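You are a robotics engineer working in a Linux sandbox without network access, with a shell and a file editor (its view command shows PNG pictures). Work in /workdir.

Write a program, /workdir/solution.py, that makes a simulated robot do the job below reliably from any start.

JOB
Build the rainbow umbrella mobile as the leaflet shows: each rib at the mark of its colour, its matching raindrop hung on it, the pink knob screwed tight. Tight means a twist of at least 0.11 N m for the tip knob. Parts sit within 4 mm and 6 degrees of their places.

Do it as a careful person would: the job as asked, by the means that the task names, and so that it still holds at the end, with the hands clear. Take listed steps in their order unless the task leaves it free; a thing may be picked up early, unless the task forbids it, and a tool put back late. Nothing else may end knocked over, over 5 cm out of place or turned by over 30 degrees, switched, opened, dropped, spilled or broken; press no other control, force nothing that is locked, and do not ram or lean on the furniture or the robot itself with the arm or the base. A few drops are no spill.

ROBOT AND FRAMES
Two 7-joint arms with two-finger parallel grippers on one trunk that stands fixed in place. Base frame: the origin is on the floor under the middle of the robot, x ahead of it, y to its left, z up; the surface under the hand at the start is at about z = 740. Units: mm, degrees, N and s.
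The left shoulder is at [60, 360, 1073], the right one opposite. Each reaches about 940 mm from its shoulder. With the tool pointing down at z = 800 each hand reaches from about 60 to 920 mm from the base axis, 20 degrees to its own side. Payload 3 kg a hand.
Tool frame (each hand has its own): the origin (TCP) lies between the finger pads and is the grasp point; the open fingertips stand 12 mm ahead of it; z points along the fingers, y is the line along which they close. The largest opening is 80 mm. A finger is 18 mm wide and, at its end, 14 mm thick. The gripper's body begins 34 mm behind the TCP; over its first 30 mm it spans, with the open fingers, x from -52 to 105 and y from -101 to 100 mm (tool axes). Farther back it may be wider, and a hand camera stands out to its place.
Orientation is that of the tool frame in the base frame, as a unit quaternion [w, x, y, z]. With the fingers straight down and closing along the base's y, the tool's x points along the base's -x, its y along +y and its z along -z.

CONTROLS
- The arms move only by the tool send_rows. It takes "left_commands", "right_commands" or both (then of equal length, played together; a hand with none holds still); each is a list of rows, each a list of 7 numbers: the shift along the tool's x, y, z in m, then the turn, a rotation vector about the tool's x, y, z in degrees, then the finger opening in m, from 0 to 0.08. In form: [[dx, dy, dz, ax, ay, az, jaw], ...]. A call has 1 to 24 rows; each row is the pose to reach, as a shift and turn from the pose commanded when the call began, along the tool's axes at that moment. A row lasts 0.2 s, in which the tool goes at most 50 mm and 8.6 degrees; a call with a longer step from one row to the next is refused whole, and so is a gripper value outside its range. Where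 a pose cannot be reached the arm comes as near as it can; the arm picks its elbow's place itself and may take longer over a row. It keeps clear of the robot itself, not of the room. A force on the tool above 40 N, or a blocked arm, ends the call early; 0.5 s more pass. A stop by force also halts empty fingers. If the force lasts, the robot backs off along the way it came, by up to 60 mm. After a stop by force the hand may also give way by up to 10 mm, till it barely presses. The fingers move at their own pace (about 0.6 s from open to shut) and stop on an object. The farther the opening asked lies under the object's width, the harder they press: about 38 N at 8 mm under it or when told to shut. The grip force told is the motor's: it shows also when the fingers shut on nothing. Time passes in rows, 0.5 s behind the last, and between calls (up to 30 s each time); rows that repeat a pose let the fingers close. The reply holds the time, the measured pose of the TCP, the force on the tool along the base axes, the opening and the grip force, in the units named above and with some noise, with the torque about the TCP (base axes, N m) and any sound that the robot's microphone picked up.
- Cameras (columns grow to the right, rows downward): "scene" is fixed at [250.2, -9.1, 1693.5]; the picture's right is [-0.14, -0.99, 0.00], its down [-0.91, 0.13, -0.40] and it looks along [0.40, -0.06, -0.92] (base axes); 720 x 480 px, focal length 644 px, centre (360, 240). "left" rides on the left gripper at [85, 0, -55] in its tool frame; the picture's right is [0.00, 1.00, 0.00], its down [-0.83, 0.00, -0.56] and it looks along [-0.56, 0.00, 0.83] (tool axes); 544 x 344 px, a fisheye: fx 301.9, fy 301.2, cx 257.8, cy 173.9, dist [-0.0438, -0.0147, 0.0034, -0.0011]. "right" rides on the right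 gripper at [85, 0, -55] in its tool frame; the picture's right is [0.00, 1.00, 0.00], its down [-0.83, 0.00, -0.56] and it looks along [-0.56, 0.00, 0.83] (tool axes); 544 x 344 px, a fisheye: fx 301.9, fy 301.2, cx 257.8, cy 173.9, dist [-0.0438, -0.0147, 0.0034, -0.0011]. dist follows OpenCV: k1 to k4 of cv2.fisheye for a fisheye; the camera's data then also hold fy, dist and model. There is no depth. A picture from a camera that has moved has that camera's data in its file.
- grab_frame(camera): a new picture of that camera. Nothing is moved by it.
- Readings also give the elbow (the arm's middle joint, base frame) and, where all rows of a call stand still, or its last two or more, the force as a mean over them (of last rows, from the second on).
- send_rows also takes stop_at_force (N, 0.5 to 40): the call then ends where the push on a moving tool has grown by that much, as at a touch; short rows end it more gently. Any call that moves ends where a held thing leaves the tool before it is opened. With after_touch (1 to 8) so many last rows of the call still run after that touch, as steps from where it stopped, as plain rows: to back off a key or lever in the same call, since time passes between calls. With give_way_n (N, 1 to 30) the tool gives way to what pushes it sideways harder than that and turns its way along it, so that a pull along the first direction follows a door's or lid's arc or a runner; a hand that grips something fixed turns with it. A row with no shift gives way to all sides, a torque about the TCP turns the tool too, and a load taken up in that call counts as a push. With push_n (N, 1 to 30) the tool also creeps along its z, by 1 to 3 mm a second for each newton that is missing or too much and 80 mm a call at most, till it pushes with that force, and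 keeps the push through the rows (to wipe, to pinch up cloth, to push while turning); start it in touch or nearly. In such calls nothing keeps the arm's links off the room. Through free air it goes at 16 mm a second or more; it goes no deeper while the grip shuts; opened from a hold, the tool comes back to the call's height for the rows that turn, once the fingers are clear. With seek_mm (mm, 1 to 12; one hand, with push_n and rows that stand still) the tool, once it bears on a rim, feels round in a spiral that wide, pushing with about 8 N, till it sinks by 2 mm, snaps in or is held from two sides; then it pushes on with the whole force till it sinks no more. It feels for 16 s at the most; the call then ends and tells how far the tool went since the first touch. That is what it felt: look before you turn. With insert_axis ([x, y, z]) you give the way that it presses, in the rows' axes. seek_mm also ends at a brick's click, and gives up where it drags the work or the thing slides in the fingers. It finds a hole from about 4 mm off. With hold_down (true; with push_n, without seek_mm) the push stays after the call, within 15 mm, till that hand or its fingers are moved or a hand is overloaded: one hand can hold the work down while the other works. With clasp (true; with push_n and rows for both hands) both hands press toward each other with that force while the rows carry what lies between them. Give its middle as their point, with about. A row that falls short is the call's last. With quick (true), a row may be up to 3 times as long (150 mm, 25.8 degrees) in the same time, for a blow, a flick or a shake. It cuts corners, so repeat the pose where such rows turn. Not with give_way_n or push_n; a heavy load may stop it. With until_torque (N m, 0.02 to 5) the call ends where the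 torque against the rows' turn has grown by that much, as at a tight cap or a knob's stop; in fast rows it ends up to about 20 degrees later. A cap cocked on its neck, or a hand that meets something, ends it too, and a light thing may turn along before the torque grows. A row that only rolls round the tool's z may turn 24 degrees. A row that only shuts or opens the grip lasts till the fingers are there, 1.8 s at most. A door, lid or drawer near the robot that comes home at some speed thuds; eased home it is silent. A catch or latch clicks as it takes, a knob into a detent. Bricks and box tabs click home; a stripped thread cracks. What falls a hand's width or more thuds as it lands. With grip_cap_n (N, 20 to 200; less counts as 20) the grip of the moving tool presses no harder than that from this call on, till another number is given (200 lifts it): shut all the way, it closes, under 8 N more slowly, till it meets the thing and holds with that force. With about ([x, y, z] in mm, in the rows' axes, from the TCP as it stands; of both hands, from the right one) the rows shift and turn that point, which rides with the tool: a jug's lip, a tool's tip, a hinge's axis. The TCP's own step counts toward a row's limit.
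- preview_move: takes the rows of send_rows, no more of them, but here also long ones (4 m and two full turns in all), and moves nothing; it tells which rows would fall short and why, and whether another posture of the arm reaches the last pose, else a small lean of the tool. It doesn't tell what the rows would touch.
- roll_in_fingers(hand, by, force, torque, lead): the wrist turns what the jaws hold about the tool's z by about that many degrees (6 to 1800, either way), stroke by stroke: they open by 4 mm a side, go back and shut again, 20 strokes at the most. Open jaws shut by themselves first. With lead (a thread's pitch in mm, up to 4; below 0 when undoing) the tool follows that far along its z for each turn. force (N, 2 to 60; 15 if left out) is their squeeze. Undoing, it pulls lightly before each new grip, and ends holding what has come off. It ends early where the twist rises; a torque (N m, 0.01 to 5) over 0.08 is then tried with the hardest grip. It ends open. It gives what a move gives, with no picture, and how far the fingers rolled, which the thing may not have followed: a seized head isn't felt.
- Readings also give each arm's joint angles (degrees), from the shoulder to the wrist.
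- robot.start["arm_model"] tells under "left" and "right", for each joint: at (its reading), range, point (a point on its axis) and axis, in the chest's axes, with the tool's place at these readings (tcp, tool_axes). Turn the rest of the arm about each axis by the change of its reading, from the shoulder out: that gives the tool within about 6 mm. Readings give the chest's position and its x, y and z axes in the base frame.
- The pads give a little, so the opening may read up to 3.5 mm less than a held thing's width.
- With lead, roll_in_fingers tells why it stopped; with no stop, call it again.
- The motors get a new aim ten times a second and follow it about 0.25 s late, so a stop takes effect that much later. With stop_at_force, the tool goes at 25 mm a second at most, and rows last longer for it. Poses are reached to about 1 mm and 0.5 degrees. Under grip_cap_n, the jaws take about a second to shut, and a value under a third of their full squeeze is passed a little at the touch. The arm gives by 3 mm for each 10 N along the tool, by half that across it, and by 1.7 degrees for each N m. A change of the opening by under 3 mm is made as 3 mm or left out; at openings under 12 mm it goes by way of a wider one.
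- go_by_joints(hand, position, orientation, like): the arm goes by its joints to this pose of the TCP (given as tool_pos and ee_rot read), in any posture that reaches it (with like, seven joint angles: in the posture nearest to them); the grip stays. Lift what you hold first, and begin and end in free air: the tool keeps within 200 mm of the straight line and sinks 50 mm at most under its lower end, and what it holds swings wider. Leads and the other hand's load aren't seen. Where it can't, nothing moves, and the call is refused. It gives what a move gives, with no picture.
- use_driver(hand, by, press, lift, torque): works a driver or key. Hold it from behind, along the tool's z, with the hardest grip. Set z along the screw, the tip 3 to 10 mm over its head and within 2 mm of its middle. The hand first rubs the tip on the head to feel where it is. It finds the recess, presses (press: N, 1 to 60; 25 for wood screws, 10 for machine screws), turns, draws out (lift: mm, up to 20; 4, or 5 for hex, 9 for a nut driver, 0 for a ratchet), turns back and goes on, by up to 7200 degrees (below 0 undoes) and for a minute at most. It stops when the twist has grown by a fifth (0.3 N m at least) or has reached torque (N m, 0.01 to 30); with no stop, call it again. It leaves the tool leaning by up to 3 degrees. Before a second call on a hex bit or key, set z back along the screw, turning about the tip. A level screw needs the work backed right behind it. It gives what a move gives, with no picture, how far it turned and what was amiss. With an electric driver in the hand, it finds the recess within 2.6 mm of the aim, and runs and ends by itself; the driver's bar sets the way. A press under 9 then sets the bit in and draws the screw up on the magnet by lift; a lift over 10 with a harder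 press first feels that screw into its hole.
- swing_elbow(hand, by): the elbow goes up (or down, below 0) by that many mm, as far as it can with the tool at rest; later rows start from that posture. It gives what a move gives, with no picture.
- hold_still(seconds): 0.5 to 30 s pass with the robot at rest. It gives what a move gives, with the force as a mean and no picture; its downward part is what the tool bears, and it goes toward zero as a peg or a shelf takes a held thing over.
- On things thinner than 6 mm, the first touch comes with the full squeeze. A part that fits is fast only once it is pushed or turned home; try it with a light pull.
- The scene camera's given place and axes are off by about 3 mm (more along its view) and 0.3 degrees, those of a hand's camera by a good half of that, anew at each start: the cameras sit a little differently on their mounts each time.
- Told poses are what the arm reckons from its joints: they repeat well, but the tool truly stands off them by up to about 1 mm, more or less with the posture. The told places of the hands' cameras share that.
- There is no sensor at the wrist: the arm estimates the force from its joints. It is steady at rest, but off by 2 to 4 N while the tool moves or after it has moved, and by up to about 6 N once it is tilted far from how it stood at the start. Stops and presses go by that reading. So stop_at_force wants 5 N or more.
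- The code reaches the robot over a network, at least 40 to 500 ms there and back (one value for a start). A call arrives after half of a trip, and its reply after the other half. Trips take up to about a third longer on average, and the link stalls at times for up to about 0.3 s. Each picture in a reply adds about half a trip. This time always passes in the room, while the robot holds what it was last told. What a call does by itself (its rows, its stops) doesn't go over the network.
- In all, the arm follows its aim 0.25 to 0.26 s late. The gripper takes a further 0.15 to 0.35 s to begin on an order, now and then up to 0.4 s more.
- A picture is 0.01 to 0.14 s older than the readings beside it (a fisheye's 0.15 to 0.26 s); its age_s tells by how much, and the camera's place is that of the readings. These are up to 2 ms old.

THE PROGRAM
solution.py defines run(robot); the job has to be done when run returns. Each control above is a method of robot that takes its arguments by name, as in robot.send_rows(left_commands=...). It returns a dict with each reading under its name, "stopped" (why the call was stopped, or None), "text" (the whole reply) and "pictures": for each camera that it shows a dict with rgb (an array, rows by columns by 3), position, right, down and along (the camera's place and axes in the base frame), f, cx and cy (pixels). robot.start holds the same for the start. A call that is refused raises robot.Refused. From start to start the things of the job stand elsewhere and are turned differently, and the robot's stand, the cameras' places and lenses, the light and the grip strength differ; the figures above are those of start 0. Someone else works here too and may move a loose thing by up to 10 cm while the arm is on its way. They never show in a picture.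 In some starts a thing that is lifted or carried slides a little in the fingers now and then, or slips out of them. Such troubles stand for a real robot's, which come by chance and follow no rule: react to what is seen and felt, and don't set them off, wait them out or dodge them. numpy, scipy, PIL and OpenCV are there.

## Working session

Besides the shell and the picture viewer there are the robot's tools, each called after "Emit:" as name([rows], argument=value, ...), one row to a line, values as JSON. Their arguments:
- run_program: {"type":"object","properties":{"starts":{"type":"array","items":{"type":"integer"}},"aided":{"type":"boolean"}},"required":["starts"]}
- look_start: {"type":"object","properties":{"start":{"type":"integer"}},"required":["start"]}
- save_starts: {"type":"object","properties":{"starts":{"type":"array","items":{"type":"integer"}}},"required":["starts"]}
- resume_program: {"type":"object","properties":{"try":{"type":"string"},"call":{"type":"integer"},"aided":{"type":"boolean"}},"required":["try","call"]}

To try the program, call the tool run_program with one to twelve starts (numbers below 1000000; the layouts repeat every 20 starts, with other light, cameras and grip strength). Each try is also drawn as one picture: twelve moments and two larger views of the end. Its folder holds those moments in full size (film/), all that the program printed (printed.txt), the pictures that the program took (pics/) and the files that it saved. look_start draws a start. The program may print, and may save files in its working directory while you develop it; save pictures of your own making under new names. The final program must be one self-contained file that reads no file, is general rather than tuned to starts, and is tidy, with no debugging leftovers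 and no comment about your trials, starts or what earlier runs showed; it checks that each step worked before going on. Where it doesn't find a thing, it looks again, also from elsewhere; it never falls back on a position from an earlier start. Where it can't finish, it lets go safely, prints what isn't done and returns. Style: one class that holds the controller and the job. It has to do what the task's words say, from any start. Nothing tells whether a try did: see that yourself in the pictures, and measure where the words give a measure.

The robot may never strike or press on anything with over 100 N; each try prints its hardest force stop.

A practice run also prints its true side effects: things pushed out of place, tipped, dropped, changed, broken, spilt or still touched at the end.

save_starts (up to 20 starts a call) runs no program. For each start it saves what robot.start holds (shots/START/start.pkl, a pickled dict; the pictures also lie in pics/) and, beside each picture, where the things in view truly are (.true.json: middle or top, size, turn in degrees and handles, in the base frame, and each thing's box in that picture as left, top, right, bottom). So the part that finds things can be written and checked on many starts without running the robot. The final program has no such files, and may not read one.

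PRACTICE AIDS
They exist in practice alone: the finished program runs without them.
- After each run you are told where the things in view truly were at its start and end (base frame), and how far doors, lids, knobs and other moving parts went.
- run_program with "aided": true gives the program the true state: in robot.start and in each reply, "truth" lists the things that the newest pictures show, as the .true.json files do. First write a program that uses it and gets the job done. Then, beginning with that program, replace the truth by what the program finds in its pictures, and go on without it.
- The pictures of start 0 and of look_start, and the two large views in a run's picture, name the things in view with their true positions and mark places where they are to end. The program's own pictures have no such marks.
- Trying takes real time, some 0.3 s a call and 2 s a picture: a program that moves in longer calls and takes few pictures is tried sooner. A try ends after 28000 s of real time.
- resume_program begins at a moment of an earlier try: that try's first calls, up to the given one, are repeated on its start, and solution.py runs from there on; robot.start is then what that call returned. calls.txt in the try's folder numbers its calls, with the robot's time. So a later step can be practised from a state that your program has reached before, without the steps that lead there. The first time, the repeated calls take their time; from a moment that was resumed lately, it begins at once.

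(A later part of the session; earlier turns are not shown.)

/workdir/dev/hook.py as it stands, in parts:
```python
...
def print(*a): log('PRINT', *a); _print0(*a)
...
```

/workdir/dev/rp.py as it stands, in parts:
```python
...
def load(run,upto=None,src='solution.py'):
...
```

```bash
cd /workdir; ls; ls dev; cat dev/el.py; cat dev/jn.py; cat dev/mk.sh; cat dev/hook.py; cat dev/x9.py; cat dev/xr.py; cat dev/cases.py
```

```text
dev
pics
runs
shots
solution.py
src
start0
v
L
an.py
base.py
cal1.py
cal2.py
cases.py
dr.py
ds.py
e1.py
e2.py
e3.py
e4.py
ed.py
el.py
f1.py
fe.py
fe2.py
fe3.py
fin.py
geo.py
he.py
hook.py
jn.py
k1.py
k2.py
lay.py
mc.py
mk.sh
mont.py
o1.py
o2.py
ov.py
plan.py
ref1.py
ref2.py
ref3.py
ref4.py
ref5.py
restate.py
rg.py
rh.py
rp.py
slides.py
sol021.py
src_v1
src_v2
t0.py
t1.py
t2.py
t3.py
t4.py
t5.py
th.py
tip.py
tr.py
tu.py
x1.py
x2.py
x3.py
x4.py
x5.py
x6.py
x7.py
x8.py
x9.py
xr.py
yw.py
"""elbow extremes, wrist margins, contacts per run"""
import pickle,numpy as np,sys,glob
for d in sorted(sum((glob.glob(f'runs/{a}*') for a in sys.argv[1:]),[])):
    rec=pickle.load(open(d+'/rec.pkl','rb')); R=[(i,r[2]) for i,r in enumerate(rec) if 'right_elbow' in r[2]]
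    ry=min((r['right_elbow'][1],i) for i,r in R); ly=max((r['left_elbow'][1],i) for i,r in R)
    j6=min((r[h+'_joint angles'][5],h[0],i) for i,r in R for h in ('left','right'))
    j3=max((abs(r[h+'_joint angles'][2]),h[0],i) for i,r in R for h in ('left','right'))
    print(d[5:],'Relbow',ry,'Lelbow',ly,'J6',j6,'J3',j3,'leant',[i for i,r in R if 'leant' in r.get('text','')])
import pickle,numpy as np,sys
np.set_printoptions(suppress=True,precision=0,linewidth=220)
rec=pickle.load(open(f'runs/{sys.argv[1]}/rec.pkl','rb')); h=sys.argv[2]
for i in range(int(sys.argv[3]),min(len(rec),int(sys.argv[4])+1)):
    n,k,r=rec[i]
    if h+'_commands' in k or k.get('hand')==h: print(i,n[:5],np.array(r[h+'_tool_pos']),np.array(r[h+'_elbow']),np.array(r[h+'_joint angles']),np.array(k.get('like',[])),r['clock'],(r['text'].split('\n')[-1][:80] if n=='go_by_joints' else ''))
#!/bin/bash
# mk.sh [experiment files]: dev build
cd /workdir; cat src/*.py dev/hook.py "$@" > solution.py; python3 -c "import ast;ast.parse(open('solution.py').read())"


# ================================================================== dev hook
import pickle as _pk, time as _tm, traceback as _tb, os as _os, sys as _sys
np.set_printoptions(suppress=True, linewidth=220, precision=2)
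_LOG = []; _REC = []; _FITS = []; _STATES = {}; _B = []
_init0 = MobileBuilder.__init__
def _init(self, robot): _init0(self, robot); _B.append(self)
MobileBuilder.__init__ = _init
def _snap(b):
    import copy
    d = {k: copy.deepcopy(v) for k, v in vars(b).items() if k not in ('robot', 'readings', 'things')}
    d['things'] = {n: dict(t, shape=_name(t), pose=t['pose'].copy()) for n, t in b.things.items()}
    d['grip'] = {h: tuple(g) for h, g in b.grip.items()}
    return d
def restore(robot, run, call):
    'call: numbered as in that run\'s own log'
    b = MobileBuilder(robot); d = _pk.load(open(f'/workdir/runs/{run}/states.pkl', 'rb'))[call]
    vars(b).update(d); b.grip = {h: Grip(*g) for h, g in b.grip.items()}
    for t in b.things.values(): t['shape'] = SHAPES[t['shape']]
    rec = _pk.load(open(f'/workdir/runs/{run}/rec.pkl', 'rb'))
    for r in rec[:call + 1]: b.readings.update(r[2])
    b.readings.update(robot.start)
    return b
def log(*a): _LOG.append(' '.join(str(x) for x in a))
def brief(p): return np.round([*spot(p), *Rotation.from_matrix(p[:3,:3]).as_euler('ZYX',degrees=True)],1)
class Spy:
    def __init__(s, robot, replay=None):
        s.r = robot; s.replay = replay or []; s.start = s.replay[0][2] if s.replay else robot.start; s.n = 0; s.h = 'left'
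        _REC.append(('start', {}, s.start))
    def __getattr__(s, name):
        if name == 'Refused': return s.r.Refused
        def f(**kw):
            if _B: _STATES[s.n] = _snap(_B[-1])
            s.n += 1
            if s.n < len(s.replay):
                rep = s.replay[s.n][2]
                assert s.replay[s.n][0] == name, ('replay differs', s.n, name, s.replay[s.n][0])
            else:
                try: rep = getattr(s.r, name)(**kw)
                except Exception as e:
                    log(f'#{s.n}', name, 'REFUSED', e); raise
            _REC.append((name, kw, rep))
            h = s.h = kw.get('hand') or ('left' if 'left_commands' in kw else 'right' if 'right_commands' in kw else s.h)
            o = {k: v for k, v in kw.items() if not k.endswith('_commands')}
            if name == 'grab_frame': log(f'#{s.n} picture', kw['camera'], *[l for l in rep['text'].split('\n') if l.startswith('heard')])
            elif h + '_tool_pos' in rep:
                log(f'#{s.n}', name[:4], h[0], len(kw.get(h + '_commands', [])), o or '', 'p', np.array(rep[h + '_tool_pos']), 'F', np.array(rep[h + '_ft_force']), 'M', rep[h + '_moment'][2], 'w', rep[h + '_grip_width'], 't', rep['clock'], 'STOP ' + str(rep['stopped'])[:90] if rep['stopped'] else '')
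                extra = [l for l in rep['text'].split('\n') if not l.startswith(('left', 'right', 'clock', 'chest', 'stopped', 'stops so far'))]
                if extra: log('     text:', ' | '.join(extra)[:400])
            return rep
        return f
_fit0 = fit
def _name(it):
    for k, v in SHAPES.items():
        if it['shape'] is v: return k
    return 'pads'
def fit(views, items, slack, others=(), **kw):
    r = _fit0(views, items, slack, others, **kw)
    fr = kw.get('frame'); fr = items[0]['pose'] if fr is None else fr
    log(f'   fit{len(_FITS)}', _name(items[0]), items[0]['tone'], f'x{len(items)} v{len(views)}', 'd', untwist(inv(fr) @ r[0] @ fr), 'share %.2f n %d' % r[1:3], 'at', brief(r[0] @ fr))
    _FITS.append(dict(views=list(views), items=[dict(i) for i in items], others=[dict(i) for i in others], slack=slack, kw=kw, out=r))
    return r
def _finish():
    open('log.txt', 'w').write('\n'.join(_LOG) + '\n')
    _pk.dump(_REC, open('rec.pkl', 'wb')); _pk.dump(_STATES, open('states.pkl', 'wb'))
    if _os.environ.get('KEEPFITS'): _pk.dump(_FITS, open('fits.pkl', 'wb'))
_run0 = globals().get('run')
RESUME = None
def run(robot):
    replay = None
    if RESUME: replay = _pk.load(open(f'/workdir/runs/{RESUME[0]}/rec.pkl', 'rb'))[:RESUME[1] + 1]
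    try: (globals().get('experiment') or _run0)(Spy(robot, replay))
    except Exception: log(_tb.format_exc()); print(_tb.format_exc()[-500:])
    finally: _finish()

_print0 = print
def print(*a): log('PRINT', *a); _print0(*a)
_att0 = MobileBuilder.attempt
def _att(self, step, *a): log('=====', step.__name__, *a); return _att0(self, step, *a)
MobileBuilder.attempt = _att
_fes0 = far_end_shift
def far_end_shift(view, item):
    r = _fes0(view, item); log('   far end', None if r is None else view['tool'][:3, :3].T @ r); return r
_ask0 = MobileBuilder.askew
def _ask(self, name): r = _ask0(self, name); log('ASKEW', name, round(r, 1), self.off_notch(name)); return r
MobileBuilder.askew = _ask

# deliberate slip-outs in the ordinary job
_take0 = MobileBuilder.take
P_SLIP = {'rib': 0.12, 'raindrop': 0.15, 'ring': 0.4, 'knob': 0.4}
def _take(self, name, hands, goal):
    if not hasattr(self, 'rng'): self.rng = np.random.default_rng(int(abs(self.robot.start['left_tool_pos'][0]) * 10 + sum(p['rgb'].sum() % 1000 for p in self.robot.start.get('pictures', {}).values()))); self.seen = set(); self.slip = {}
    self.slip = {}
    if name in self.racked or name in ('ring', 'knob') and name not in self.seen:
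        if self.rng.random() < P_SLIP.get(kind_of(name), 0.0):
            self.seen.add(name); u = self.rng.random()
            self.slip[name] = self.rng.uniform(*((5, 25) if u < 0.15 else (25, 210) if u < 0.55 else (210, 600)))
    hand = _take0(self, name, hands, goal)
    log('TOOK', name, hand, brief(self.held[hand][1]), 'use', self.grip[hand].use, 'w', self.width(hand))
    return hand
MobileBuilder.take = _take
_send0 = MobileBuilder.send
def _send(self, hand, poses, start=None, **options):
    name = self.held.get(hand, [None])[0]
    if name in getattr(self, 'slip', {}):
        path = np.cumsum(norm(np.diff([spot(p) for p in [self.tool(hand), *poses]], axis=0), axis=1))
        if path[-1] > self.slip[name]:
            k = int(np.argmax(path > self.slip.pop(name)))
            _send0(self, hand, poses[:k + 1], start, **options)
            log('DROP', name, brief(self.pose(name)))
            self.set_fingers(hand, 8.0 + self.width(hand)); self.set_fingers(hand, 0.0)
            return False
        self.slip[name] -= path[-1]
    return _send0(self, hand, poses, start, **options)
MobileBuilder.send = _send
_srch0 = MobileBuilder.search
def _srch(self, name):
    was = name in self.lost; _srch0(self, name)
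    if was: log('FOUND', name, brief(self.pose(name)))
MobileBuilder.search = _srch

# continue one step from a moment of an earlier run; chosen by the clock of robot.start
CASES = {}
import glob as _gl, re as _re
def experiment(robot):
    for run, call, name in CASELIST:
        rec = _pk.load(open(f'/workdir/runs/{run}/rec.pkl', 'rb'))
        if abs(rec[call][2]['clock'] - robot.start['clock']) < 0.2: break
    else: raise SystemExit('no case')
    del rec
    b = restore(robot, run, call); b.tried = Counter()
    for hand in HANDS:
        if hand in b.held and b.width(hand) < 1.5: del b.held[hand]
    b.troubled = True; b.lost.add(name)
    step = {'rib': b.mount_rib, 'raindrop': b.hang_raindrop, 'ring': b.put_ring, 'knob': b.start_knob}[kind_of(name)]
    print('RESULT', name, b.attempt(step, name))
    b.attempt(b.leave, 'hands')
P_SLIP = {}
CASELIST = [('021_start0', 351, 'yellow raindrop'), ('021_start1', 325, 'yellow raindrop'), ('021_start11', 183, 'purple rib'),
            ('020_start400', 455, 'purple raindrop'), ('020_start402', 159, 'blue rib')]
```

```bash
cd /workdir; ls runs | tail -40; python3 dev/el.py 020 021 022 023 024 025 026 027 028; python3 dev/jn.py 024_start0 right 40 75
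```

```text
016_start315
016_start317
016_start318
016_start319
017_start305
017_start310
017_start313
018_start0
018_start11
018_start2
018_start3
018_start4
018_start7
019_start0
019_start2
019_start3
019_start4
020_start400
020_start401
020_start402
020_start403
020_start404
020_start407
020_start409
020_start412
021_start0
021_start1
021_start11
021_start2
021_start3
021_start4
021_start5
021_start7
022_start11
023_start1
024_start0
025_start400
026_start402
027_start400
028_start402
020_start400 Relbow (-395.8, 38) Lelbow (451.0, 468) J6 (2.0, 'r', 438) J3 (43.3, 'l', 429) leant []
020_start401 Relbow (-379.9, 48) Lelbow (421.1, 192) J6 (1.5, 'r', 335) J3 (33.2, 'l', 117) leant []
020_start402 Relbow (-393.2, 32) Lelbow (407.0, 229) J6 (17.8, 'r', 15) J3 (29.5, 'r', 199) leant []
020_start403 Relbow (-388.1, 233) Lelbow (428.8, 247) J6 (4.4, 'r', 352) J3 (46.5, 'r', 279) leant []
020_start404 Relbow (-424.1, 170) Lelbow (479.9, 219) J6 (-0.9, 'r', 304) J3 (33.4, 'r', 18) leant []
020_start407 Relbow (-405.1, 290) Lelbow (468.9, 203) J6 (20.8, 'r', 15) J3 (28.3, 'r', 263) leant []
020_start409 Relbow (-377.2, 207) Lelbow (382.1, 341) J6 (9.5, 'r', 300) J3 (46.7, 'r', 251) leant []
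020_start412 Relbow (-403.1, 31) Lelbow (494.9, 186) J6 (8.7, 'r', 293) J3 (38.2, 'l', 78) leant []
021_start0 Relbow (-436.0, 499) Lelbow (530.9, 426) J6 (-33.2, 'l', 423) J3 (162.9, 'l', 437) leant [442, 499, 501]
021_start1 Relbow (-450.1, 393) Lelbow (422.9, 255) J6 (1.0, 'r', 304) J3 (90.1, 'r', 394) leant [390, 391, 392, 393, 394]
021_start11 Relbow (-398.0, 328) Lelbow (489.9, 195) J6 (11.7, 'r', 16) J3 (25.4, 'l', 330) leant []
021_start2 Relbow (-414.2, 20) Lelbow (409.1, 248) J6 (3.4, 'r', 421) J3 (32.2, 'l', 117) leant []
021_start3 Relbow (-381.9, 20) Lelbow (373.1, 6) J6 (19.7, 'r', 20) J3 (23.9, 'r', 23) leant []
021_start4 Relbow (-418.1, 341) Lelbow (531.2, 50) J6 (5.0, 'r', 343) J3 (33.6, 'r', 18) leant []
021_start5 Relbow (-394.1, 37) Lelbow (433.0, 387) J6 (14.0, 'r', 22) J3 (29.6, 'r', 170) leant []
021_start7 Relbow (-403.0, 21) Lelbow (449.8, 273) J6 (20.7, 'r', 14) J3 (28.3, 'l', 262) leant []
022_start11 Relbow (-393.1, 107) Lelbow (491.9, 121) J6 (27.9, 'l', 42) J3 (48.6, 'r', 76) leant []
023_start1 Relbow (-425.9, 46) Lelbow (434.1, 112) J6 (15.4, 'r', 35) J3 (30.5, 'l', 48) leant []
024_start0 Relbow (-430.2, 67) Lelbow (462.0, 33) J6 (6.9, 'r', 91) J3 (94.3, 'l', 34) leant [67, 68]
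025_start400 Relbow (-338.1, 7) Lelbow (451.0, 11) J6 (23.7, 'r', 0) J3 (12.7, 'l', 11) leant []
026_start402 Relbow (-365.9, 0) Lelbow (286.2, 7) J6 (47.8, 'l', 7) J3 (19.2, 'l', 1) leant []
027_start400 Relbow (-414.1, 100) Lelbow (468.1, 139) J6 (17.1, 'r', 59) J3 (55.4, 'r', 91) leant []
028_start402 Relbow (-365.9, 0) Lelbow (385.1, 25) J6 (38.9, 'l', 21) J3 (19.2, 'l', 1) leant []
47 send_ [ 549. -134. 1103.] [ 107. -364. 1396.] [  35.   -7.  -21.  129.   55.   58. -107.] [] 1020.8 
48 go_by [ 549. -134. 1103.] [ 109. -373. 1396.] [  47.   -8.  -33.  130.   53.   57. -106.] [   8.   -7.    0.  129.    0.   58. -107.] 1022.2 stops so far: 1, the hardest at 40 N
50 send_ [ 549.  -97. 1070.] [ 127. -347. 1392.] [  49.   -3.  -30.  129.   59.   53. -109.] [] 1026.1 
51 send_ [ 549.  -97. 1070.] [ 127. -347. 1392.] [  49.   -3.  -30.  129.   58.   53. -109.] [] 1027.7 
57 go_by [ 549.  -96. 1070.] [ 127. -347. 1392.] [  49.   -3.  -30.  129.   58.   53. -109.] [  13.   -3.    0.  129.    0.   53. -109.] 1040.4 stops so far: 1, the hardest at 40 N
58 send_ [ 549. -157. 1025.] [ 136. -329. 1389.] [ 44.  -0. -21. 126.   0.  54.  22.] [] 1045.0 
59 go_by [ 549. -157. 1025.] [ 136. -329. 1389.] [ 44.  -0. -21. 126.   0.  54.  22.] [ 22.  -0.   0. 126.   0.  54.  22.] 1046.8 stops so far: 1, the hardest at 40 N
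60 send_ [ 549. -157. 1020.] [ 137. -328. 1389.] [ 44.   0. -21. 126.   0.  54.  22.] [] 1048.2 
65 send_ [ 549. -157. 1025.] [ 135. -329. 1389.] [ 44.  -0. -21. 126.   0.  54.  22.] [] 1060.2 
66 go_by [ 549. -157. 1025.] [ 135. -329. 1389.] [ 44.  -0. -21. 126.   0.  54.  22.] [ 22.  -0.   0. 126.   0.  54.  22.] 1061.9 stops so far: 1, the hardest at 40 N
67 send_ [ 478. -337. 1073.] [  22. -430. 1390.] [ 33. -26. -28. 142. -13.  62.  14.] [] 1064.2 
68 go_by [ 477. -337. 1073.] [  15. -366. 1396.] [  5. -23.  -2. 142.  -1.  61.   4.] [  3. -26.   0. 142.   0.  62.  14.] 1066.1 stops so far: 2, the hardest at 40 N
69 send_ [ 549. -157. 1025.] [ 136. -329. 1389.] [ 12.  -0.  10. 126.   0.  55.  22.] [] 1068.4 
70 send_ [ 549. -158. 1020.] [ 136. -328. 1389.] [ 12.   0.  10. 126.  -0.  53.  23.] [] 1069.8 
75 send_ [ 549. -158. 1025.] [ 135. -329. 1389.] [ 12.  -0.  10. 126.  -0.  54.  22.] [] 1081.8 
```

```bash
cd /workdir; python3 - <<'E'
import pickle
s=pickle.load(open('shots/0/start.pkl','rb'))
import pprint
pprint.pprint(s['arm_model'],width=200)
E
```

```text
{'left': {'at': [12.78, -9.82, 5.37, 134.55, 1.13, 55.36, 17.32],
          'axis': [[0.0, 0.0, -1.0], [0.2212, 0.9752, 0.0], [0.1663, -0.0377, -0.9854], [0.3101, 0.9506, 0.016], [-0.7837, 0.2461, 0.5703], [0.2995, 0.9541, -0.0003], [0.0022, -0.0004, 1.0]],
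          'point': [[60.0, 360.0, 0.0], [60.0, 360.0, 0.0], [7.4, 371.9, 311.4], [84.7, 346.5, 325.4], [430.0, 236.3, 174.1], [430.0, 236.3, 174.1], [513.7, 210.0, 66.9]],
          'range': [[-164.0, 164.0], [-99.0, 99.0], [-164.0, 164.0], [6.0, 174.0], [-164.0, 164.0], [-33.0, 179.0], [-209.0, 119.0]],
          'slides': [False, False, False, False, False, False, False],
          'tcp': [513.5, 210.1, -33.1],
          'tool_axes': [[-1.0, 0.0019, 0.0022], [0.0019, 1.0, 0.0004], [-0.0022, 0.0004, -1.0]]},
 'right': {'at': [5.57, -28.62, 6.68, 144.93, 3.32, 63.68, 9.8],
           'axis': [[0.0, 0.0, 1.0], [-0.0971, 0.9953, 0.0], [-0.4767, -0.0465, 0.8778], [-0.1981, 0.9786, -0.0557], [0.8822, 0.1533, -0.4451], [-0.1731, 0.9849, -0.0039], [-0.0012, -0.0042, -1.0]],
           'point': [[60.0, -360.0, 0.0], [60.0, -360.0, 0.0], [-90.6, -374.7, 277.4], [-20.0, -358.2, 316.6], [354.0, -288.0, 219.4], [354.0, -288.0, 219.4], [440.6, -273.2, 112.3]],
           'range': [[-164.0, 164.0], [-99.0, 99.0], [-164.0, 164.0], [6.0, 174.0], [-164.0, 164.0], [-33.0, 179.0], [-209.0, 119.0]],
           'slides': [False, False, False, False, False, False, False],
           'tcp': [440.5, -273.6, 12.3],
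           'tool_axes': [[-1.0, -0.0028, 0.0012], [-0.0028, 1.0, -0.0042], [-0.0012, -0.0042, -1.0]]}}
```

```bash
cd /workdir; cat > dev/gb.py <<'E'
import pickle,numpy as np,sys,glob
from scipy.spatial.transform import Rotation as R
np.set_printoptions(suppress=True,precision=0,linewidth=220)
rows=[]
for d in sorted(sum((glob.glob(f'runs/{a}*') for a in sys.argv[1:]),[])):
    rec=pickle.load(open(d+'/rec.pkl','rb')); last={}
    for i,(n,k,r) in enumerate(rec):
        if n=='go_by_joints':
            h=k['hand']; w,x,y,z=k['orientation']; le=np.degrees(np.arccos(abs(R.from_quat([x,y,z,w]).as_matrix()[2,2])))
            a=last[h+'_joint angles']; b=r[h+'_joint angles']
            rows.append((abs(a[1]),d[5:],i,h[0],round(le),np.array(a),np.array(b),np.array(k['like'])[:3]))
        last.update({q:v for q,v in r.items() if q.endswith('angles')})
    del rec
rows.sort(key=lambda r:r[0])
print(len(rows))
for r in rows:
    if abs(r[6][2])>12 or r[0]<9: print(*r[1:])
E
python3 dev/gb.py 020 021_start0 021_start1 024 027 | head -120
```

```text
/workdir/dev/gb.py:9: RuntimeWarning: invalid value encountered in arccos
  h=k['hand']; w,x,y,z=k['orientation']; le=np.degrees(np.arccos(abs(R.from_quat([x,y,z,w]).as_matrix()[2,2])))
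Traceback (most recent call last):
  File "/workdir/dev/gb.py", line 11, in <module>
    rows.append((abs(a[1]),d[5:],i,h[0],round(le),np.array(a),np.array(b),np.array(k['like'])[:3]))
                                        ~~~~~^^^^
ValueError: cannot convert float NaN to integer
```

```bash
cd /workdir; sed -i 's/np.arccos(abs(R.from_quat(\[x,y,z,w\]).as_matrix()\[2,2\]))/np.arccos(min(1,abs(R.from_quat([x,y,z,w]).as_matrix()[2,2])))/' dev/gb.py; python3 dev/gb.py 020 021_start0 021_start1 024 027 > /tmp/gb.txt; wc -l /tmp/gb.txt; awk 'NR%2==1' /tmp/gb.txt | cut -c1-150 | head -90
```

```text
112 /tmp/gb.txt
248
024_start0 59 r 0 [ 44.  -0. -21. 126.   0.  54.  22.] [ 44.  -0. -21. 126.   0.  54.  22.] [22. -0.  0.]
020_start409 3 l 0 [ 12.  -0.  16. 121.   0.  60.  27.] [ 12.  -0.  15. 121.   0.  60.  27.] [28. -0.  0.]
021_start1 279 r 3 [ 30.  -0.  16. 126.  -3.  53. -15.] [ 30.  -0.  16. 126.  -3.  53. -15.] [47. -0.  0.]
024_start0 143 l 34 [ 48.  -1. -17. 122.  40.  48. -84.] [ 48.  -1. -17. 122.  40.  48. -84.] [26. -1.  0.]
024_start0 121 l 34 [ 54.  -1. -23. 122.  40.  47. -84.] [ 54.  -1. -23. 122.  40.  47. -84.] [26. -1.  0.]
020_start401 379 l 34 [ 60.  -1. -29. 122.  40.  48. -84.] [ 60.  -1. -29. 122.  40.  48. -84.] [26. -1.  0.]
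024_start0 98 l 34 [ 59.  -1. -28. 122.  40.  48. -84.] [ 59.  -1. -28. 122.  40.  48. -84.] [26. -1.  0.]
024_start0 125 r 0 [ -6.  -1.  29. 125.   0.  56.  22.] [ -6.  -1.  29. 125.   0.  56.  22.] [22. -1.  0.]
020_start400 273 l 34 [ 71.  -1. -40. 122.  40.  48. -84.] [ 71.  -1. -40. 122.  40.  48. -84.] [26. -1.  0.]
020_start400 371 l 34 [ 73.  -1. -42. 122.  40.  47. -84.] [ 73.  -1. -42. 122.  40.  47. -84.] [26. -1.  0.]
020_start409 343 l 34 [ 45.   1. -15. 120.  41.  48. -85.] [ 45.   1. -15. 120.  41.  48. -85.] [26.  1.  0.]
024_start0 116 r 0 [ -6.  -1.  29. 125.   0.  56.  22.] [ -6.  -1.  29. 125.   0.  56.  22.] [22. -1.  0.]
020_start400 429 l 34 [ 74.  -1. -43. 122.  39.  47. -84.] [ 74.  -1. -43. 122.  39.  47. -84.] [26. -1.  0.]
024_start0 154 l 34 [ 48.  -1. -17. 122.  40.  47. -84.] [ 48.  -1. -17. 122.  40.  47. -84.] [26. -1.  0.]
020_start400 355 l 34 [ 73.  -1. -42. 122.  40.  47. -84.] [ 73.  -1. -42. 122.  40.  47. -84.] [26. -1.  0.]
021_start1 375 r 0 [  34.   -1.  -18.  137.   -1.   45. -101.] [  34.   -1.  -18.  137.   -1.   45. -101.] [15. -1.  0.]
021_start1 352 r 0 [  33.   -1.  -18.  137.   -0.   44. -102.] [  33.   -1.  -18.  137.   -0.   44. -102.] [15. -1.  0.]
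027_start400 103 l 46 [ 51.  -1. -20. 128.  63.  37. -11.] [ 51.  -1. -20. 128.  63.  37. -10.] [24. -1.  0.]
020_start404 32 r 0 [ 18.   1.  28. 135.  -1.  44. -44.] [ 18.   1.  28. 135.  -1.  44. -44.] [46.  1.  0.]
027_start400 46 r 0 [ 46.  -2. -21. 138.  -1.  43.  67.] [ 46.  -2. -21. 138.  -1.  43.  67.] [25. -2.  0.]
020_start404 283 r 0 [ 15.   2.  16. 134.  -0.  44. -45.] [ 15.   2.  16. 134.  -0.  44. -45.] [31.  2.  0.]
020_start401 314 r 3 [ 27.  -2.  19. 128.  -3.  53. -21.] [ 27.  -2.  19. 128.  -3.  53. -21.] [46. -2.  0.]
020_start400 12 r 0 [ 19.  -2.  18. 140.   1.  43.  36.] [ 35.  -2.   2. 140.   0.  43.  37.] [37. -2.  0.]
020_start404 265 r 1 [ 14.   3.  18. 133.  -1.  45. -45.] [ 14.   3.  18. 133.  -1.  45. -45.] [32.  3.  0.]
024_start0 23 r 0 [ 66.  -3. -18. 139.  -1.  44.  68.] [ 49.  -2.  -0. 139.   0.  43.  67.] [49. -3.  0.]
020_start407 187 r 34 [ 40.  -3. -24. 123.  39.  56. -95.] [ 40.  -3. -24. 123.  39.  56. -95.] [12. -3.  0.]
024_start0 57 r 48 [  49.   -3.  -30.  129.   58.   53. -109.] [  49.   -3.  -30.  129.   58.   53. -109.] [13. -3.  0.]
024_start0 43 l 6 [   4.    3.   43.  132.    1.   40. -208.] [   4.    3.   43.  132.    1.   40. -208.] [46.  3.  0.]
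024_start0 54 l 49 [ -26.    4.   55.  123.   61.   46. -104.] [ -26.    4.   55.  123.   61.   46. -104.] [22.  4.  0.]
021_start1 397 r 45 [ -15.    4.   42.  126.   58.   45. -130.] [ -30.    5.   56.  127.   56.   44. -128.] [20.  4.  0.]
027_start400 99 r 45 [ -32.   -4.   51.  127.   59.   56. -129.] [  59.   -4.  -38.  127.   54.   52. -126.] [15. -4.  0.]
021_start1 404 r 45 [ -33.   -4.   52.  127.   59.   56. -130.] [  62.   -4.  -41.  128.   54.   52. -127.] [15. -4.  0.]
020_start401 306 r 0 [ 34.  -5. -18. 142.  -2.  43. -72.] [ 23.  -4.  -6. 142.  -0.  43. -73.] [17. -5.  0.]
020_start409 147 r 34 [ 39.  -5. -16. 125.  39.  52. -90.] [ 39.  -5. -16. 126.  39.  52. -90.] [18. -5.  0.]
020_start402 199 r 34 [ 40.  -5. -30. 124.  37.  59. -99.] [ 40.  -5. -30. 124.  37.  59. -99.] [ 7. -5.  0.]
021_start0 359 r 0 [  34.   -5.  -16.  141.   -2.   43. -100.] [  25.   -5.   -8.  142.   -1.   43. -101.] [17. -5.  0.]
021_start0 479 r 0 [ 40.   5. -20. 129.   3.  46.  65.] [ 21.   5.  -0. 129.   0.  46.  67.] [21.  5.  0.]
020_start409 421 r 0 [ 28.   6. -21. 130.   3.  45. -84.] [ 10.   5.  -3. 130.   1.  45. -82.] [8. 6. 0.]
027_start400 105 l 0 [ 49.   6. -20. 119.   2.  56.  28.] [ 35.   5.  -6. 119.   1.  56.  29.] [30.  6.  0.]
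021_start0 411 r 0 [ 61.  -6. -19. 143.  -3.  43. -16.] [ 46.  -6.  -4. 143.  -1.  43. -18.] [43. -6.  0.]
021_start1 411 r 34 [ 42.  -6. -18. 128.  38.  51. -90.] [ 42.  -6. -18. 128.  38.  51. -90.] [19. -6.  0.]
024_start0 48 r 48 [  35.   -7.  -21.  129.   55.   58. -107.] [  47.   -8.  -33.  130.   53.   57. -106.] [ 8. -7.  0.]
021_start0 354 r 0 [  8.  -9.  19. 146.   4.  43.  65.] [ 21.  -8.   6. 146.   1.  43.  68.] [27. -9.  0.]
020_start404 356 r 16 [ -6.   9.  21. 125.  15.  53. -30.] [ -1.   9.  16. 124.  16.  54. -30.] [12.  9.  0.]
024_start0 46 l 49 [   3.   10.   31.  121.   63.   39. -105.] [ -20.   14.   56.  122.   57.   34. -102.] [26. 10.  0.]
021_start0 504 r 45 [ -51.   13.   80.  128.   47.   37. -111.] [ -30.    6.   57.  127.   56.   43. -117.] [20. 13.  0.]
020_start404 203 r 34 [ 46. -20. -25. 140.  31.  49. -88.] [ 46. -20. -25. 140.  31.  49. -88.] [ 14. -20.   0.]
020_start404 171 r 34 [ 53. -21. -32. 140.  28.  48. -85.] [ 47. -20. -26. 140.  31.  49. -87.] [ 15. -21.   0.]
021_start0 502 r 41 [-56.  25.  81. 138. -45.   4.  -5.] [-42.   5.  80. 136.  57.   7. -85.] [27. 25.  0.]
021_start11 354 r 23 [ 19.  26.  18. 106.  18.  37. -61.] [ 19.  26.  18. 106.  18.  37. -61.] [32. 26.  0.]
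021_start1 395 r 44 [ 122.  -28.  -90.  132.   22.   25. -103.] [ -15.    2.   42.  128.   60.   41. -127.] [ 21. -28.   0.]
021_start1 391 r 44 [121. -29. -89. 134.  19.  21. -99.] [120. -29. -89. 134.  19.  22. -98.] [ 20. -29.   0.]
020_start409 79 l 0 [  24.   33.   16.   89.  -10.   59. -209.] [  24.   33.   16.   89.  -10.   59. -209.] [37. 33.  0.]
024_start0 35 l 6 [ 144.  -40.  -94.  130.  -50.   52. -174.] [  10.    5.   37.  133.   -1.   38. -207.] [ 46. -40.   0.]
021_start0 430 l 49 [ 121.  -44. -103.  145. -123.   -3. -127.] [ -49.   21.   66.  156.  -68.  -25. -173.] [ 27. -44.   0.]
```

```bash
cd /workdir; cat > dev/j7.py <<'E'
import pickle,numpy as np,sys,glob
np.set_printoptions(suppress=True,precision=0,linewidth=220)
A={'left':[],'right':[]}
for d in sorted(sum((glob.glob(f'runs/{a}*') for a in sys.argv[1:]),[])):
    try: rec=pickle.load(open(d+'/rec.pkl','rb'))
    except Exception: continue
    for i,(n,k,r) in enumerate(rec):
        for h in A:
            if h+'_commands' in k: A[h].append(r[h+'_joint angles']+[r[h+'_elbow'][1]])
    del rec
for h in A:
    a=np.array(A[h]); print(h,len(a))
    for lo in range(-210,120,15):
        m=(a[:,6]>=lo)&(a[:,6]<lo+15)
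        if m.any(): print(lo,m.sum(),'J3 max %.0f'%abs(a[m,2]).max(),'elbow %.0f..%.0f'%(a[m,7].min(),a[m,7].max()))
E
python3 dev/j7.py 016 018 019 020 021
```

```text
left 4272
-210 310 J3 max 46 elbow 155..422
-195 10 J3 max 69 elbow 242..377
-180 43 J3 max 163 elbow 219..472
-165 300 J3 max 26 elbow 154..277
-150 45 J3 max 25 elbow 204..300
-135 18 J3 max 103 elbow 209..518
-120 270 J3 max 29 elbow 172..361
-105 97 J3 max 27 elbow 157..356
-90 200 J3 max 119 elbow 184..508
-75 1324 J3 max 68 elbow 171..531
-60 362 J3 max 73 elbow 164..512
-45 18 J3 max 35 elbow 169..320
-30 78 J3 max 25 elbow 157..351
-15 265 J3 max 19 elbow 183..338
0 141 J3 max 39 elbow 192..449
15 132 J3 max 25 elbow 248..531
30 38 J3 max 30 elbow 218..320
45 291 J3 max 25 elbow 152..274
60 42 J3 max 24 elbow 208..340
75 5 J3 max 2 elbow 201..209
90 273 J3 max 16 elbow 133..237
105 10 J3 max 7 elbow 209..238
right 5203
-195 18 J3 max 15 elbow -354..-223
-180 114 J3 max 28 elbow -405..-231
-165 56 J3 max 25 elbow -365..-221
-150 56 J3 max 17 elbow -402..-301
-135 63 J3 max 56 elbow -388..-162
-120 101 J3 max 80 elbow -418..-164
-105 669 J3 max 90 elbow -450..-173
-90 1063 J3 max 33 elbow -424..-198
-75 441 J3 max 26 elbow -442..-208
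-60 766 J3 max 29 elbow -389..-187
-45 332 J3 max 28 elbow -363..-165
-30 263 J3 max 39 elbow -381..-105
-15 168 J3 max 82 elbow -436..-157
0 402 J3 max 25 elbow -432..-210
15 222 J3 max 22 elbow -444..-177
30 247 J3 max 32 elbow -342..-148
45 71 J3 max 35 elbow -426..-169
60 60 J3 max 28 elbow -371..-251
90 36 J3 max 29 elbow -329..-265
105 55 J3 max 107 elbow -285..-34
```

```bash
cd /workdir; cat > dev/j8.py <<'E'
import pickle,numpy as np,sys,glob
from scipy.spatial.transform import Rotation as R
np.set_printoptions(suppress=True,precision=0,linewidth=220)
for d in sorted(sum((glob.glob(f'runs/{a}*') for a in sys.argv[1:]),[])):
    rec=pickle.load(open(d+'/rec.pkl','rb')); out=[]
    for i,(n,k,r) in enumerate(rec):
        if 'left_commands' in k and k.get('stop_at_force')==7.0 and 860<r['left_tool_pos'][2]<890:
            j=r['left_joint angles']; w,x,y,z=r['left_ee_rot']; M=R.from_quat([x,y,z,w]).as_matrix(); p=r['left_tool_pos']
            yaw=np.degrees(np.arctan2(M[1,1],M[0,1]))-90; b=np.degrees(np.arctan2(p[1]-360,p[0]-60))
            out.append((round(j[6]),round(j[2]),round((yaw-b+57+180)%360-180)))
    print(d[5:],sorted(out))
E
python3 dev/j8.py 020; grep -n "57" dev/src_v1/*.py dev/src_v2/3_job.py dev/base.py | head
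```

```text
020_start400 [(-207, 8, -153), (-158, 4, -103), (-113, -5, -54), (-58, 4, -2), (53, 6, 107), (99, -5, 158)]
020_start401 [(-205, 10, -152), (-159, 4, -104), (-112, -1, -54), (-4, 4, 51), (50, 4, 106)]
020_start402 [(-206, 6, -152), (-158, 4, -102), (-44, 8, -1), (-4, 4, 51), (49, -1, 107), (98, -7, 159)]
020_start403 [(-206, 9, -153), (-159, 4, -104), (-106, 11, -55), (-57, 6, -3), (-5, 2, 51), (48, 0, 105), (101, -1, 158)]
020_start404 [(-205, 9, -153), (-161, 1, -104), (-107, 11, -54), (-57, 7, -3), (-3, 6, 51)]
020_start407 [(-207, 7, -153), (-159, 5, -104), (-60, -3, -1), (-7, -7, 53), (46, -10, 107)]
020_start409 [(-207, 11, -154), (-112, 2, -56), (-60, 3, -4), (-7, 2, 50), (48, -1, 105), (101, -1, 158)]
020_start412 [(-207, 6, -153), (-158, 6, -104), (-108, 7, -55), (-59, 2, -3), (-7, -2, 51), (45, -7, 106), (97, -6, 157)]
dev/src_v1/1_geometry.py:213:POST_TOP, RING_SEAT, KNOB_SEAT, STUD_TOP = 57.0, 58.0, 70.0, 79.0      # over the hub
dev/src_v1/1_geometry.py:222:               (52, 3.4), (57.4, 5.1), (63, 3.9), (66.8, 0), (91.9, 0), (93, 3), (89, 8.4), (86.4, 8.5),
dev/src_v1/1_geometry.py:224:               (39.6, 45.6), (29.4, 49.9), (19.2, 53), (9, 55.4), (-1.3, 57.1), (-12, 58)]
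dev/src_v1/3_job.py:90:        return bearing(spot(pose)[:2] - SHOULDER[hand]) - 57.0 * SIDE[hand]
dev/src_v2/3_job.py:177:        return bearing(spot(pose)[:2] - SHOULDER[hand]) - 57.0 * SIDE[hand]
```

```bash
cd /workdir; cat dev/L; dev/L 024_start0 25 85 190
```

```text
#!/bin/bash
# L run from to [width]: log excerpt without fits
awk "/$2/,/$3/" /workdir/runs/$1/log.txt | grep -v "^   fit\|hardest press" | sed "s/{'hand.*like': \[[^]]*\]}//; s/{'stop_at_force': \([0-9]*\).0}/f\1/; s/stopped in row [0-9]* ([a-z]* hand): //; s/ M [-0-9.]* / /; s/  */ /g" | cut -c1-${4:-150}
#1 send r 11 p [ 470.7 -173.4 992.8] F [ 0.8 -0.4 -0.7] w 79.9 t 900.8 
#2 send r 11 p [ 457. -160.8 964.7] F [-0.2 -1.1 0.8] w 79.9 t 903.9 
#3 go_b r 0 p [ 457.2 -160.8 965.2] F [-0.4 -1.4 0. ] w 79.9 t 905.5 
#4 picture right
#5 send r 12 p [ 455.2 -211.2 964.2] F [-1.3 -1.2 -0.9] w 79.9 t 909.3 
#6 picture right
#7 send r 12 p [ 506.4 -221.8 965.2] F [-0.4 0.3 0.1] w 79.9 t 913.1 
#8 picture right
#9 send r 12 p [ 524.5 -172.3 965.1] F [-1.1 -2.3 -0.6] w 79.9 t 916.9 
#10 picture right
FOUND yellow raindrop [ 416.6 -11.9 752.1 -72.1 77.3 -178.2]
#11 send r 5 p [553.1 -49.2 964.5] F [ 0.3 -0.4 -0.4] w 38.6 t 925.5 
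#12 picture right
#13 send r 13 f8 p [555.7 -46.5 914.4] F [-1.6 -0.9 0.9] w 38.6 t 929.8 
#14 send r 2 p [555.6 -46.4 914.5] F [-1.6 -0.6 1. ] w 24.5 t 931.6 
TOOK stand right [ -0.1 -0.4 86.4 -104.5 -0.3 -180. ] use 0 w 24.5
#15 send r 4 p [555.7 -47.3 917.6] F [-1.1 -0.3 -9.8] w 24.5 t 933.2 
#16 send r 20 f10 p [644.5 -37.8 924.4] F [ -1.2 -1. -10.7] w 24.5 t 938.0 
#17 send r 5 p [644.9 -37.8 917.2] F [ 0. 0. -10.2] w 24.5 t 939.9 
#18 send r 2 p [644.5 -37.4 917.5] F [ 1.4 0.2 -0.8] w 48.4 t 941.6 
#19 send r 7 p [644.2 -37.4 977.5] F [-0.2 -0.1 -2.4] w 48.4 t 943.8 
#20 picture right
PRINT yellow raindrop: the stand was in the way of the yellow raindrop
#21 send r 15 p [507.1 -17.4 970.5] F [ 1.9 -0.7 -0.6] w 79.5 t 948.4 
#22 send r 15 p [378.8 1.6 964.6] F [ 0.3 -0.5 0.1] w 79.5 t 952.2 
#23 go_b r 0 p [378.6 1.5 964.2] F [-0.2 -0.9 0.3] w 79.5 t 953.8 
#25 send r 12 p [397.5 -47.2 965.2] F [-1.1 0.1 -0.2] w 79.5 t 957.5 
#26 picture right
#27 send r 12 p [447.8 -36.1 965.4] F [-1.5 -1. -0.3] w 79.5 t 961.3 
#28 picture right
#29 send r 12 p [446.6 14.1 965.2] F [-1.5 -1. 0.7] w 79.5 t 965.1 
#30 picture right
#43 go_b l 0 p [421.6 -33.7 978.5] F [-1. -0.2 0.8] w 3.8 t 1007.1 
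#44 send l 14 p [ 487.9 -36.1 1010.4] F [ 0. 0. -0.8] w 3.8 t 1010.8 
#45 send l 14 p [ 549.4 -37.6 1040.1] F [ 0. -0.5 -0.1] w 3.8 t 1014.4 
#46 go_b l 0 p [ 549.4 -37.5 1039.7] F [ 0.2 0.1 -0.7] w 3.8 t 1016.2 
#47 send r 19 p [ 548.6 -133.7 1102.8] F [-1.8 -2.9 -1. ] w 25.8 t 1020.8 
#48 go_b r 0 p [ 548.6 -133.8 1102.9] F [-2.7 -2.1 -0.5] w 25.8 t 1022.2 
#49 picture right
#50 send r 12 f8 p [ 549.2 -96.6 1070. ] F [-2. -1.2 -1.5] w 25.8 t 1026.1 
#51 send r 2 p [ 549.2 -96.6 1070.1] F [-2.3 -0.5 -1.9] w 3.9 t 1027.7 
#52 send l 2 p [ 549.5 -37.5 1040. ] F [0.6 1. 0.3] w 17.8 t 1029.4 
#53 send l 7 p [ 549.1 7.9 1079.4] F [ 1.5 -1.1 -0.7] w 17.8 t 1031.7 
#54 go_b l 0 p [ 549.1 7.7 1079.4] F [ 1.6 -1. -0.5] w 17.8 t 1032.8 
#55 send l 19 p [ 340. 339.8 1129.9] F [ 0.4 -1. -0.4] w 17.8 t 1037.5 
#56 go_b l 0 p [ 340. 339.9 1130. ] F [-1.2 0.6 1.4] w 17.8 t 1039.3 
#57 go_b r 0 p [ 549.2 -96.3 1070.1] F [-3.1 -0.8 -2. ] w 3.9 t 1040.4 
#58 send r 19 p [ 549.2 -157.3 1024.6] F [-1.2 1.1 2.1] w 3.9 t 1045.0 
#59 go_b r 0 p [ 549.2 -157.3 1024.7] F [-1.2 1.2 2.1] w 3.9 t 1046.8 
#60 send r 3 p [ 549.2 -157. 1020. ] F [-0.8 0.7 0.9] w 3.9 t 1048.2 
#61 send l 18 p [ 533.6 6.5 1095. ] F [0.1 1.8 0.2] w 17.8 t 1052.7 
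#62 picture left
#63 send l 18 p [ 339.6 340.6 1130.3] F [1.3 0.5 0.1] w 17.8 t 1057.6 
#64 picture right
 far end [-0.68 0. -0.37]
#65 send r 3 p [ 549.2 -157.3 1025.2] F [-0.4 -0.4 -2. ] w 3.9 t 1060.2 
#66 go_b r 0 p [ 549.2 -157.2 1025.1] F [-0.3 -0.3 -2.2] w 3.9 t 1061.9 
#67 send r 8 p [ 477.5 -336.8 1073.1] F [0.6 0.4 1.2] w 3.9 t 1064.2 STOP the arm was blocked (forearm on something outside); the com
 text: the right forearm leant on something, up to 28 N
PRINT yellow raindrop: the right hand did not get where it should
#68 go_b r 0 p [ 477.4 -336.9 1073.1] F [-1.5 -0.6 0.9] w 3.9 t 1066.1 
 text: the right forearm leant on something, up to 14 N
#69 send r 7 p [ 549.4 -157.3 1025.1] F [-0.6 -0.6 -0.7] w 3.9 t 1068.4 
#70 send r 3 p [ 549.2 -157.7 1020.4] F [ 0.6 -0.6 -0.3] w 3.9 t 1069.8 
#71 send l 18 p [ 534.4 7.4 1095.7] F [0.3 0.2 1.4] w 17.8 t 1074.3 
#72 picture left
#73 send l 18 p [ 341.3 340.7 1129. ] F [-0.3 1.1 1.2] w 17.8 t 1079.3 
#74 picture right
 far end [-0.75 -0. -0.41]
#75 send r 3 p [ 549.4 -157.7 1025. ] F [-0.8 -1. -1.3] w 3.9 t 1081.8 
#76 send r 8 p [ 469.6 -358.2 1081.1] F [ 0.2 -1. -1.5] w 3.9 t 1084.3 
#77 send l 14 p [645.4 -36.9 963.5] F [-0.4 0.9 1.2] w 38.8 t 1087.9 
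#78 go_b l 0 p [645.2 -37.1 963. ] F [0.1 0.4 0.3] w 38.8 t 1089.9 
#79 picture left
#80 send l 12 f8 p [642.6 -37.8 914.8] F [-0.1 0.3 1.2] w 38.8 t 1093.8 
#81 send l 2 p [642.6 -38.2 914.8] F [ 0.2 -1.5 1.1] w 24.6 t 1095.5 
TOOK stand left [ -0.4 -0.4 86.3 44.8 -0.2 180. ] use 0 w 24.6
#82 send l 4 p [642. -37.3 918.7] F [-0.5 1. -9.6] w 24.6 t 1097.1 
#83 send l 21 f10 p [550.2 -38.7 924.4] F [-0.1 0.1 -8.5] w 24.6 t 1102.1 
#84 send l 5 p [550. -38.4 916.5] F [ 0. 0.2 -7.1] w 24.6 t 1103.9 
#85 send l 2 p [550.1 -38.3 916.7] F [-0.2 -0.1 0.2] w 48.6 t 1105.6 
#89 send r 20 p [ 467.4 -144.8 1025.3] F [-1. -1.6 -0.5] w 3.9 t 1116.9 
#90 picture right
 far end [1.06 0. 0.6 ]
#91 send r 9 p [ 468.8 -147.8 862.3] F [-1.1 -0.4 0.3] w 3.8 t 1120.4 
#92 picture right
 far end [1.98 0. 1.11]
#93 send r 6 p [ 469.5 -149.2 1022.6] F [-0.2 -0.8 -0.3] w 3.8 t 1123.1 
#94 send r 11 p [ 511.7 -153. 1024.1] F [-0.4 -0.4 -1. ] w 3.8 t 1126.2 
#95 send r 11 p [ 549.1 -156.1 1024.7] F [-0.5 -1.5 0.2] w 3.8 t 1129.3 
#96 send r 3 p [ 549. -157.7 1020.1] F [-0.2 -1.7 -0.1] w 3.8 t 1130.7 
#97 send l 18 p [ 534.3 7. 1096.5] F [-0.4 0.5 -0.1] w 48.6 t 1135.1 
#98 go_b l 0 p [ 534.2 7.2 1096.7] F [-0.6 0.4 0.3] w 48.6 t 1136.5 
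#99 picture left
#100 go_b l 0 p [ 534.2 7.2 1096.7] F [-0.5 0.5 0.2] w 48.6 t 1138.2 
#101 send l 18 p [ 339.6 340.3 1129.7] F [1.8 0.3 0.8] w 48.6 t 1142.6 
#102 picture right
 far end [-0.71 0. -0.37]
#103 send r 3 p [ 548.9 -157.7 1032.3] F [-1.4 -1.1 -0.4] w 3.8 t 1144.8 
#104 send r 20 p [ 471.2 -146.7 1032.6] F [ 0.4 -1.6 -0.9] w 3.8 t 1149.6 
#105 picture right
 far end [ 1.73 -0. 0.93]
#106 send r 9 p [ 468.6 -147.7 871. ] F [-0.6 0.8 1. ] w 3.8 t 1153.1 
#107 picture right
 far end [ 1.18 -0. 0.64]
 far end [ 1.18 -0. 0.64]
#108 send r 3 f8 p [ 470.8 -144.2 871.9] F [-0.1 0.2 0. ] w 3.8 t 1155.1 
#109 send r 21 f7 p [ 481.5 -130.8 874.7] F [-2.2 -2.3 0.2] w 3.8 t 1160.2 
#110 picture right
#111 send r 14 p [ 464.6 -150.8 875.1] F [1.2 0.7 1.2] w 3.8 t 1164.5 
PRINT yellow raindrop: the yellow raindrop did not go over its hook
#112 send r 6 p [ 459.5 -156.6 904.1] F [-0.5 -1.2 -0.4] w 3.8 t 1166.5 
#113 send r 13 p [ 460.4 -157.2 1030.7] F [-1. -0.1 0.2] w 3.8 t 1170.0 
#114 send r 11 p [ 506.7 -158. 1031.2] F [ 0.1 -1.8 -0.3] w 3.8 t 1173.1 
#115 send r 11 p [ 548.9 -158.3 1032.7] F [-0.9 -0.6 -1.2] w 3.8 t 1176.1 
#116 go_b r 0 p [ 548.8 -158.3 1032.7] F [-0.9 -0.7 -1. ] w 3.8 t 1178.1 
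#123 picture right
 far end [-0.92 -0. -0.48]
#124 send r 3 p [ 549. -157.7 1032.5] F [-0.6 -0.5 -1.2] w 3.8 t 1193.5 
#125 go_b r 0 p [ 549. -157.7 1032.4] F [-0.6 -0.5 -1.2] w 3.8 t 1195.3 
#126 send r 20 p [ 476.2 -135.7 1032.9] F [ 0.2 -1.4 -0.5] w 3.8 t 1200.1 
#127 go_b r 0 p [ 476.4 -136. 1032.7] F [-1.2 -1.4 0.9] w 3.8 t 1201.8 
#128 picture right
#138 go_b r 0 p [ 549.3 -157.4 1032.8] F [-1.4 -1.5 -2.1] w 3.6 t 1229.0 
#139 send r 3 p [ 549.4 -157.5 1020.3] F [ 0.1 -1.3 0. ] w 3.6 t 1230.5 
#140 send l 18 p [ 534.4 7. 1094. ] F [-1.3 0.8 1.3] w 48.6 t 1234.9 
#141 go_b l 0 p [ 534.3 7.2 1094.1] F [-1.2 0.6 1.4] w 48.6 t 1236.1 
#142 picture left
#143 go_b l 0 p [ 534.3 7.1 1094.1] F [-1.4 0.7 1.3] w 48.6 t 1237.8 
#147 go_b r 0 p [ 549.1 -157.6 1034.7] F [ 1. -0.4 -1.6] w 3.6 t 1246.2 
#148 send r 20 p [ 481.8 -125.6 1035. ] F [ 0.5 -2.8 0.2] w 3.6 t 1251.1 
#149 go_b r 0 p [ 481.5 -125.3 1035.3] F [ 0.7 -2.2 0.6] w 3.6 t 1252.8 
PRINT yellow raindrop: the stand has been moved
#151 send r 20 p [ 549.1 -157.5 1034.7] F [-2.5 0.2 0.8] w 3.6 t 1258.6 
#152 send r 3 p [ 549.3 -157.7 1019.7] F [ 0.5 -1.1 0.7] w 3.6 t 1260.1 
#153 send l 18 p [ 533.9 7.6 1095.9] F [0.2 2.1 1.3] w 48.6 t 1264.5 
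#154 go_b l 0 p [ 534. 7.6 1095.7] F [0.5 2.3 1.2] w 48.6 t 1265.6 
#155 picture left
#156 go_b l 0 p [ 534. 7.6 1095.8] F [0.3 2.3 1.2] w 48.6 t 1267.3 
#157 send l 18 p [ 339.9 340.3 1129.4] F [-0.1 -0.8 0.7] w 48.6 t 1271.8 
#158 picture right
 far end [-0.4 0. -0.2]
#159 send r 3 p [ 549.2 -157.6 1035.2] F [-0.8 -0.5 -0.8] w 3.6 t 1274.3 
#160 send r 7 p [ 471.1 -358.2 1080.7] F [-0.1 -0.8 -0.5] w 3.6 t 1276.6 
#161 send l 13 p [566.7 -23.8 962. ] F [0.8 1.7 2.2] w 38.6 t 1280.0 
#162 go_b l 0 p [566.6 -23.8 961.7] F [1.4 0.9 1.9] w 38.6 t 1281.5 
#163 picture left
#181 send r 2 p [ 484.2 -126.2 869.8] F [-1.3 -0.7 0. ] w 11.6 t 1325.7 
#182 send r 5 p [ 476.7 -134.4 907.9] F [-1.3 -1. 0.1] w 21.6 t 1327.6 
#183 picture right
ASKEW yellow raindrop 4.0 [ 1.19 0.45 -1.42]
PRINT RESULT yellow raindrop True
===== leave hands
#184 send r 4 p [ 476.8 -134. 959.3] F [-2.2 -1.6 -0.4] w 21.6 t 1329.8 
#185 send r 11 p [ 473.2 -251.4 1023.1] F [-1.5 -0.8 -0.7] w 21.6 t 1332.9 
```

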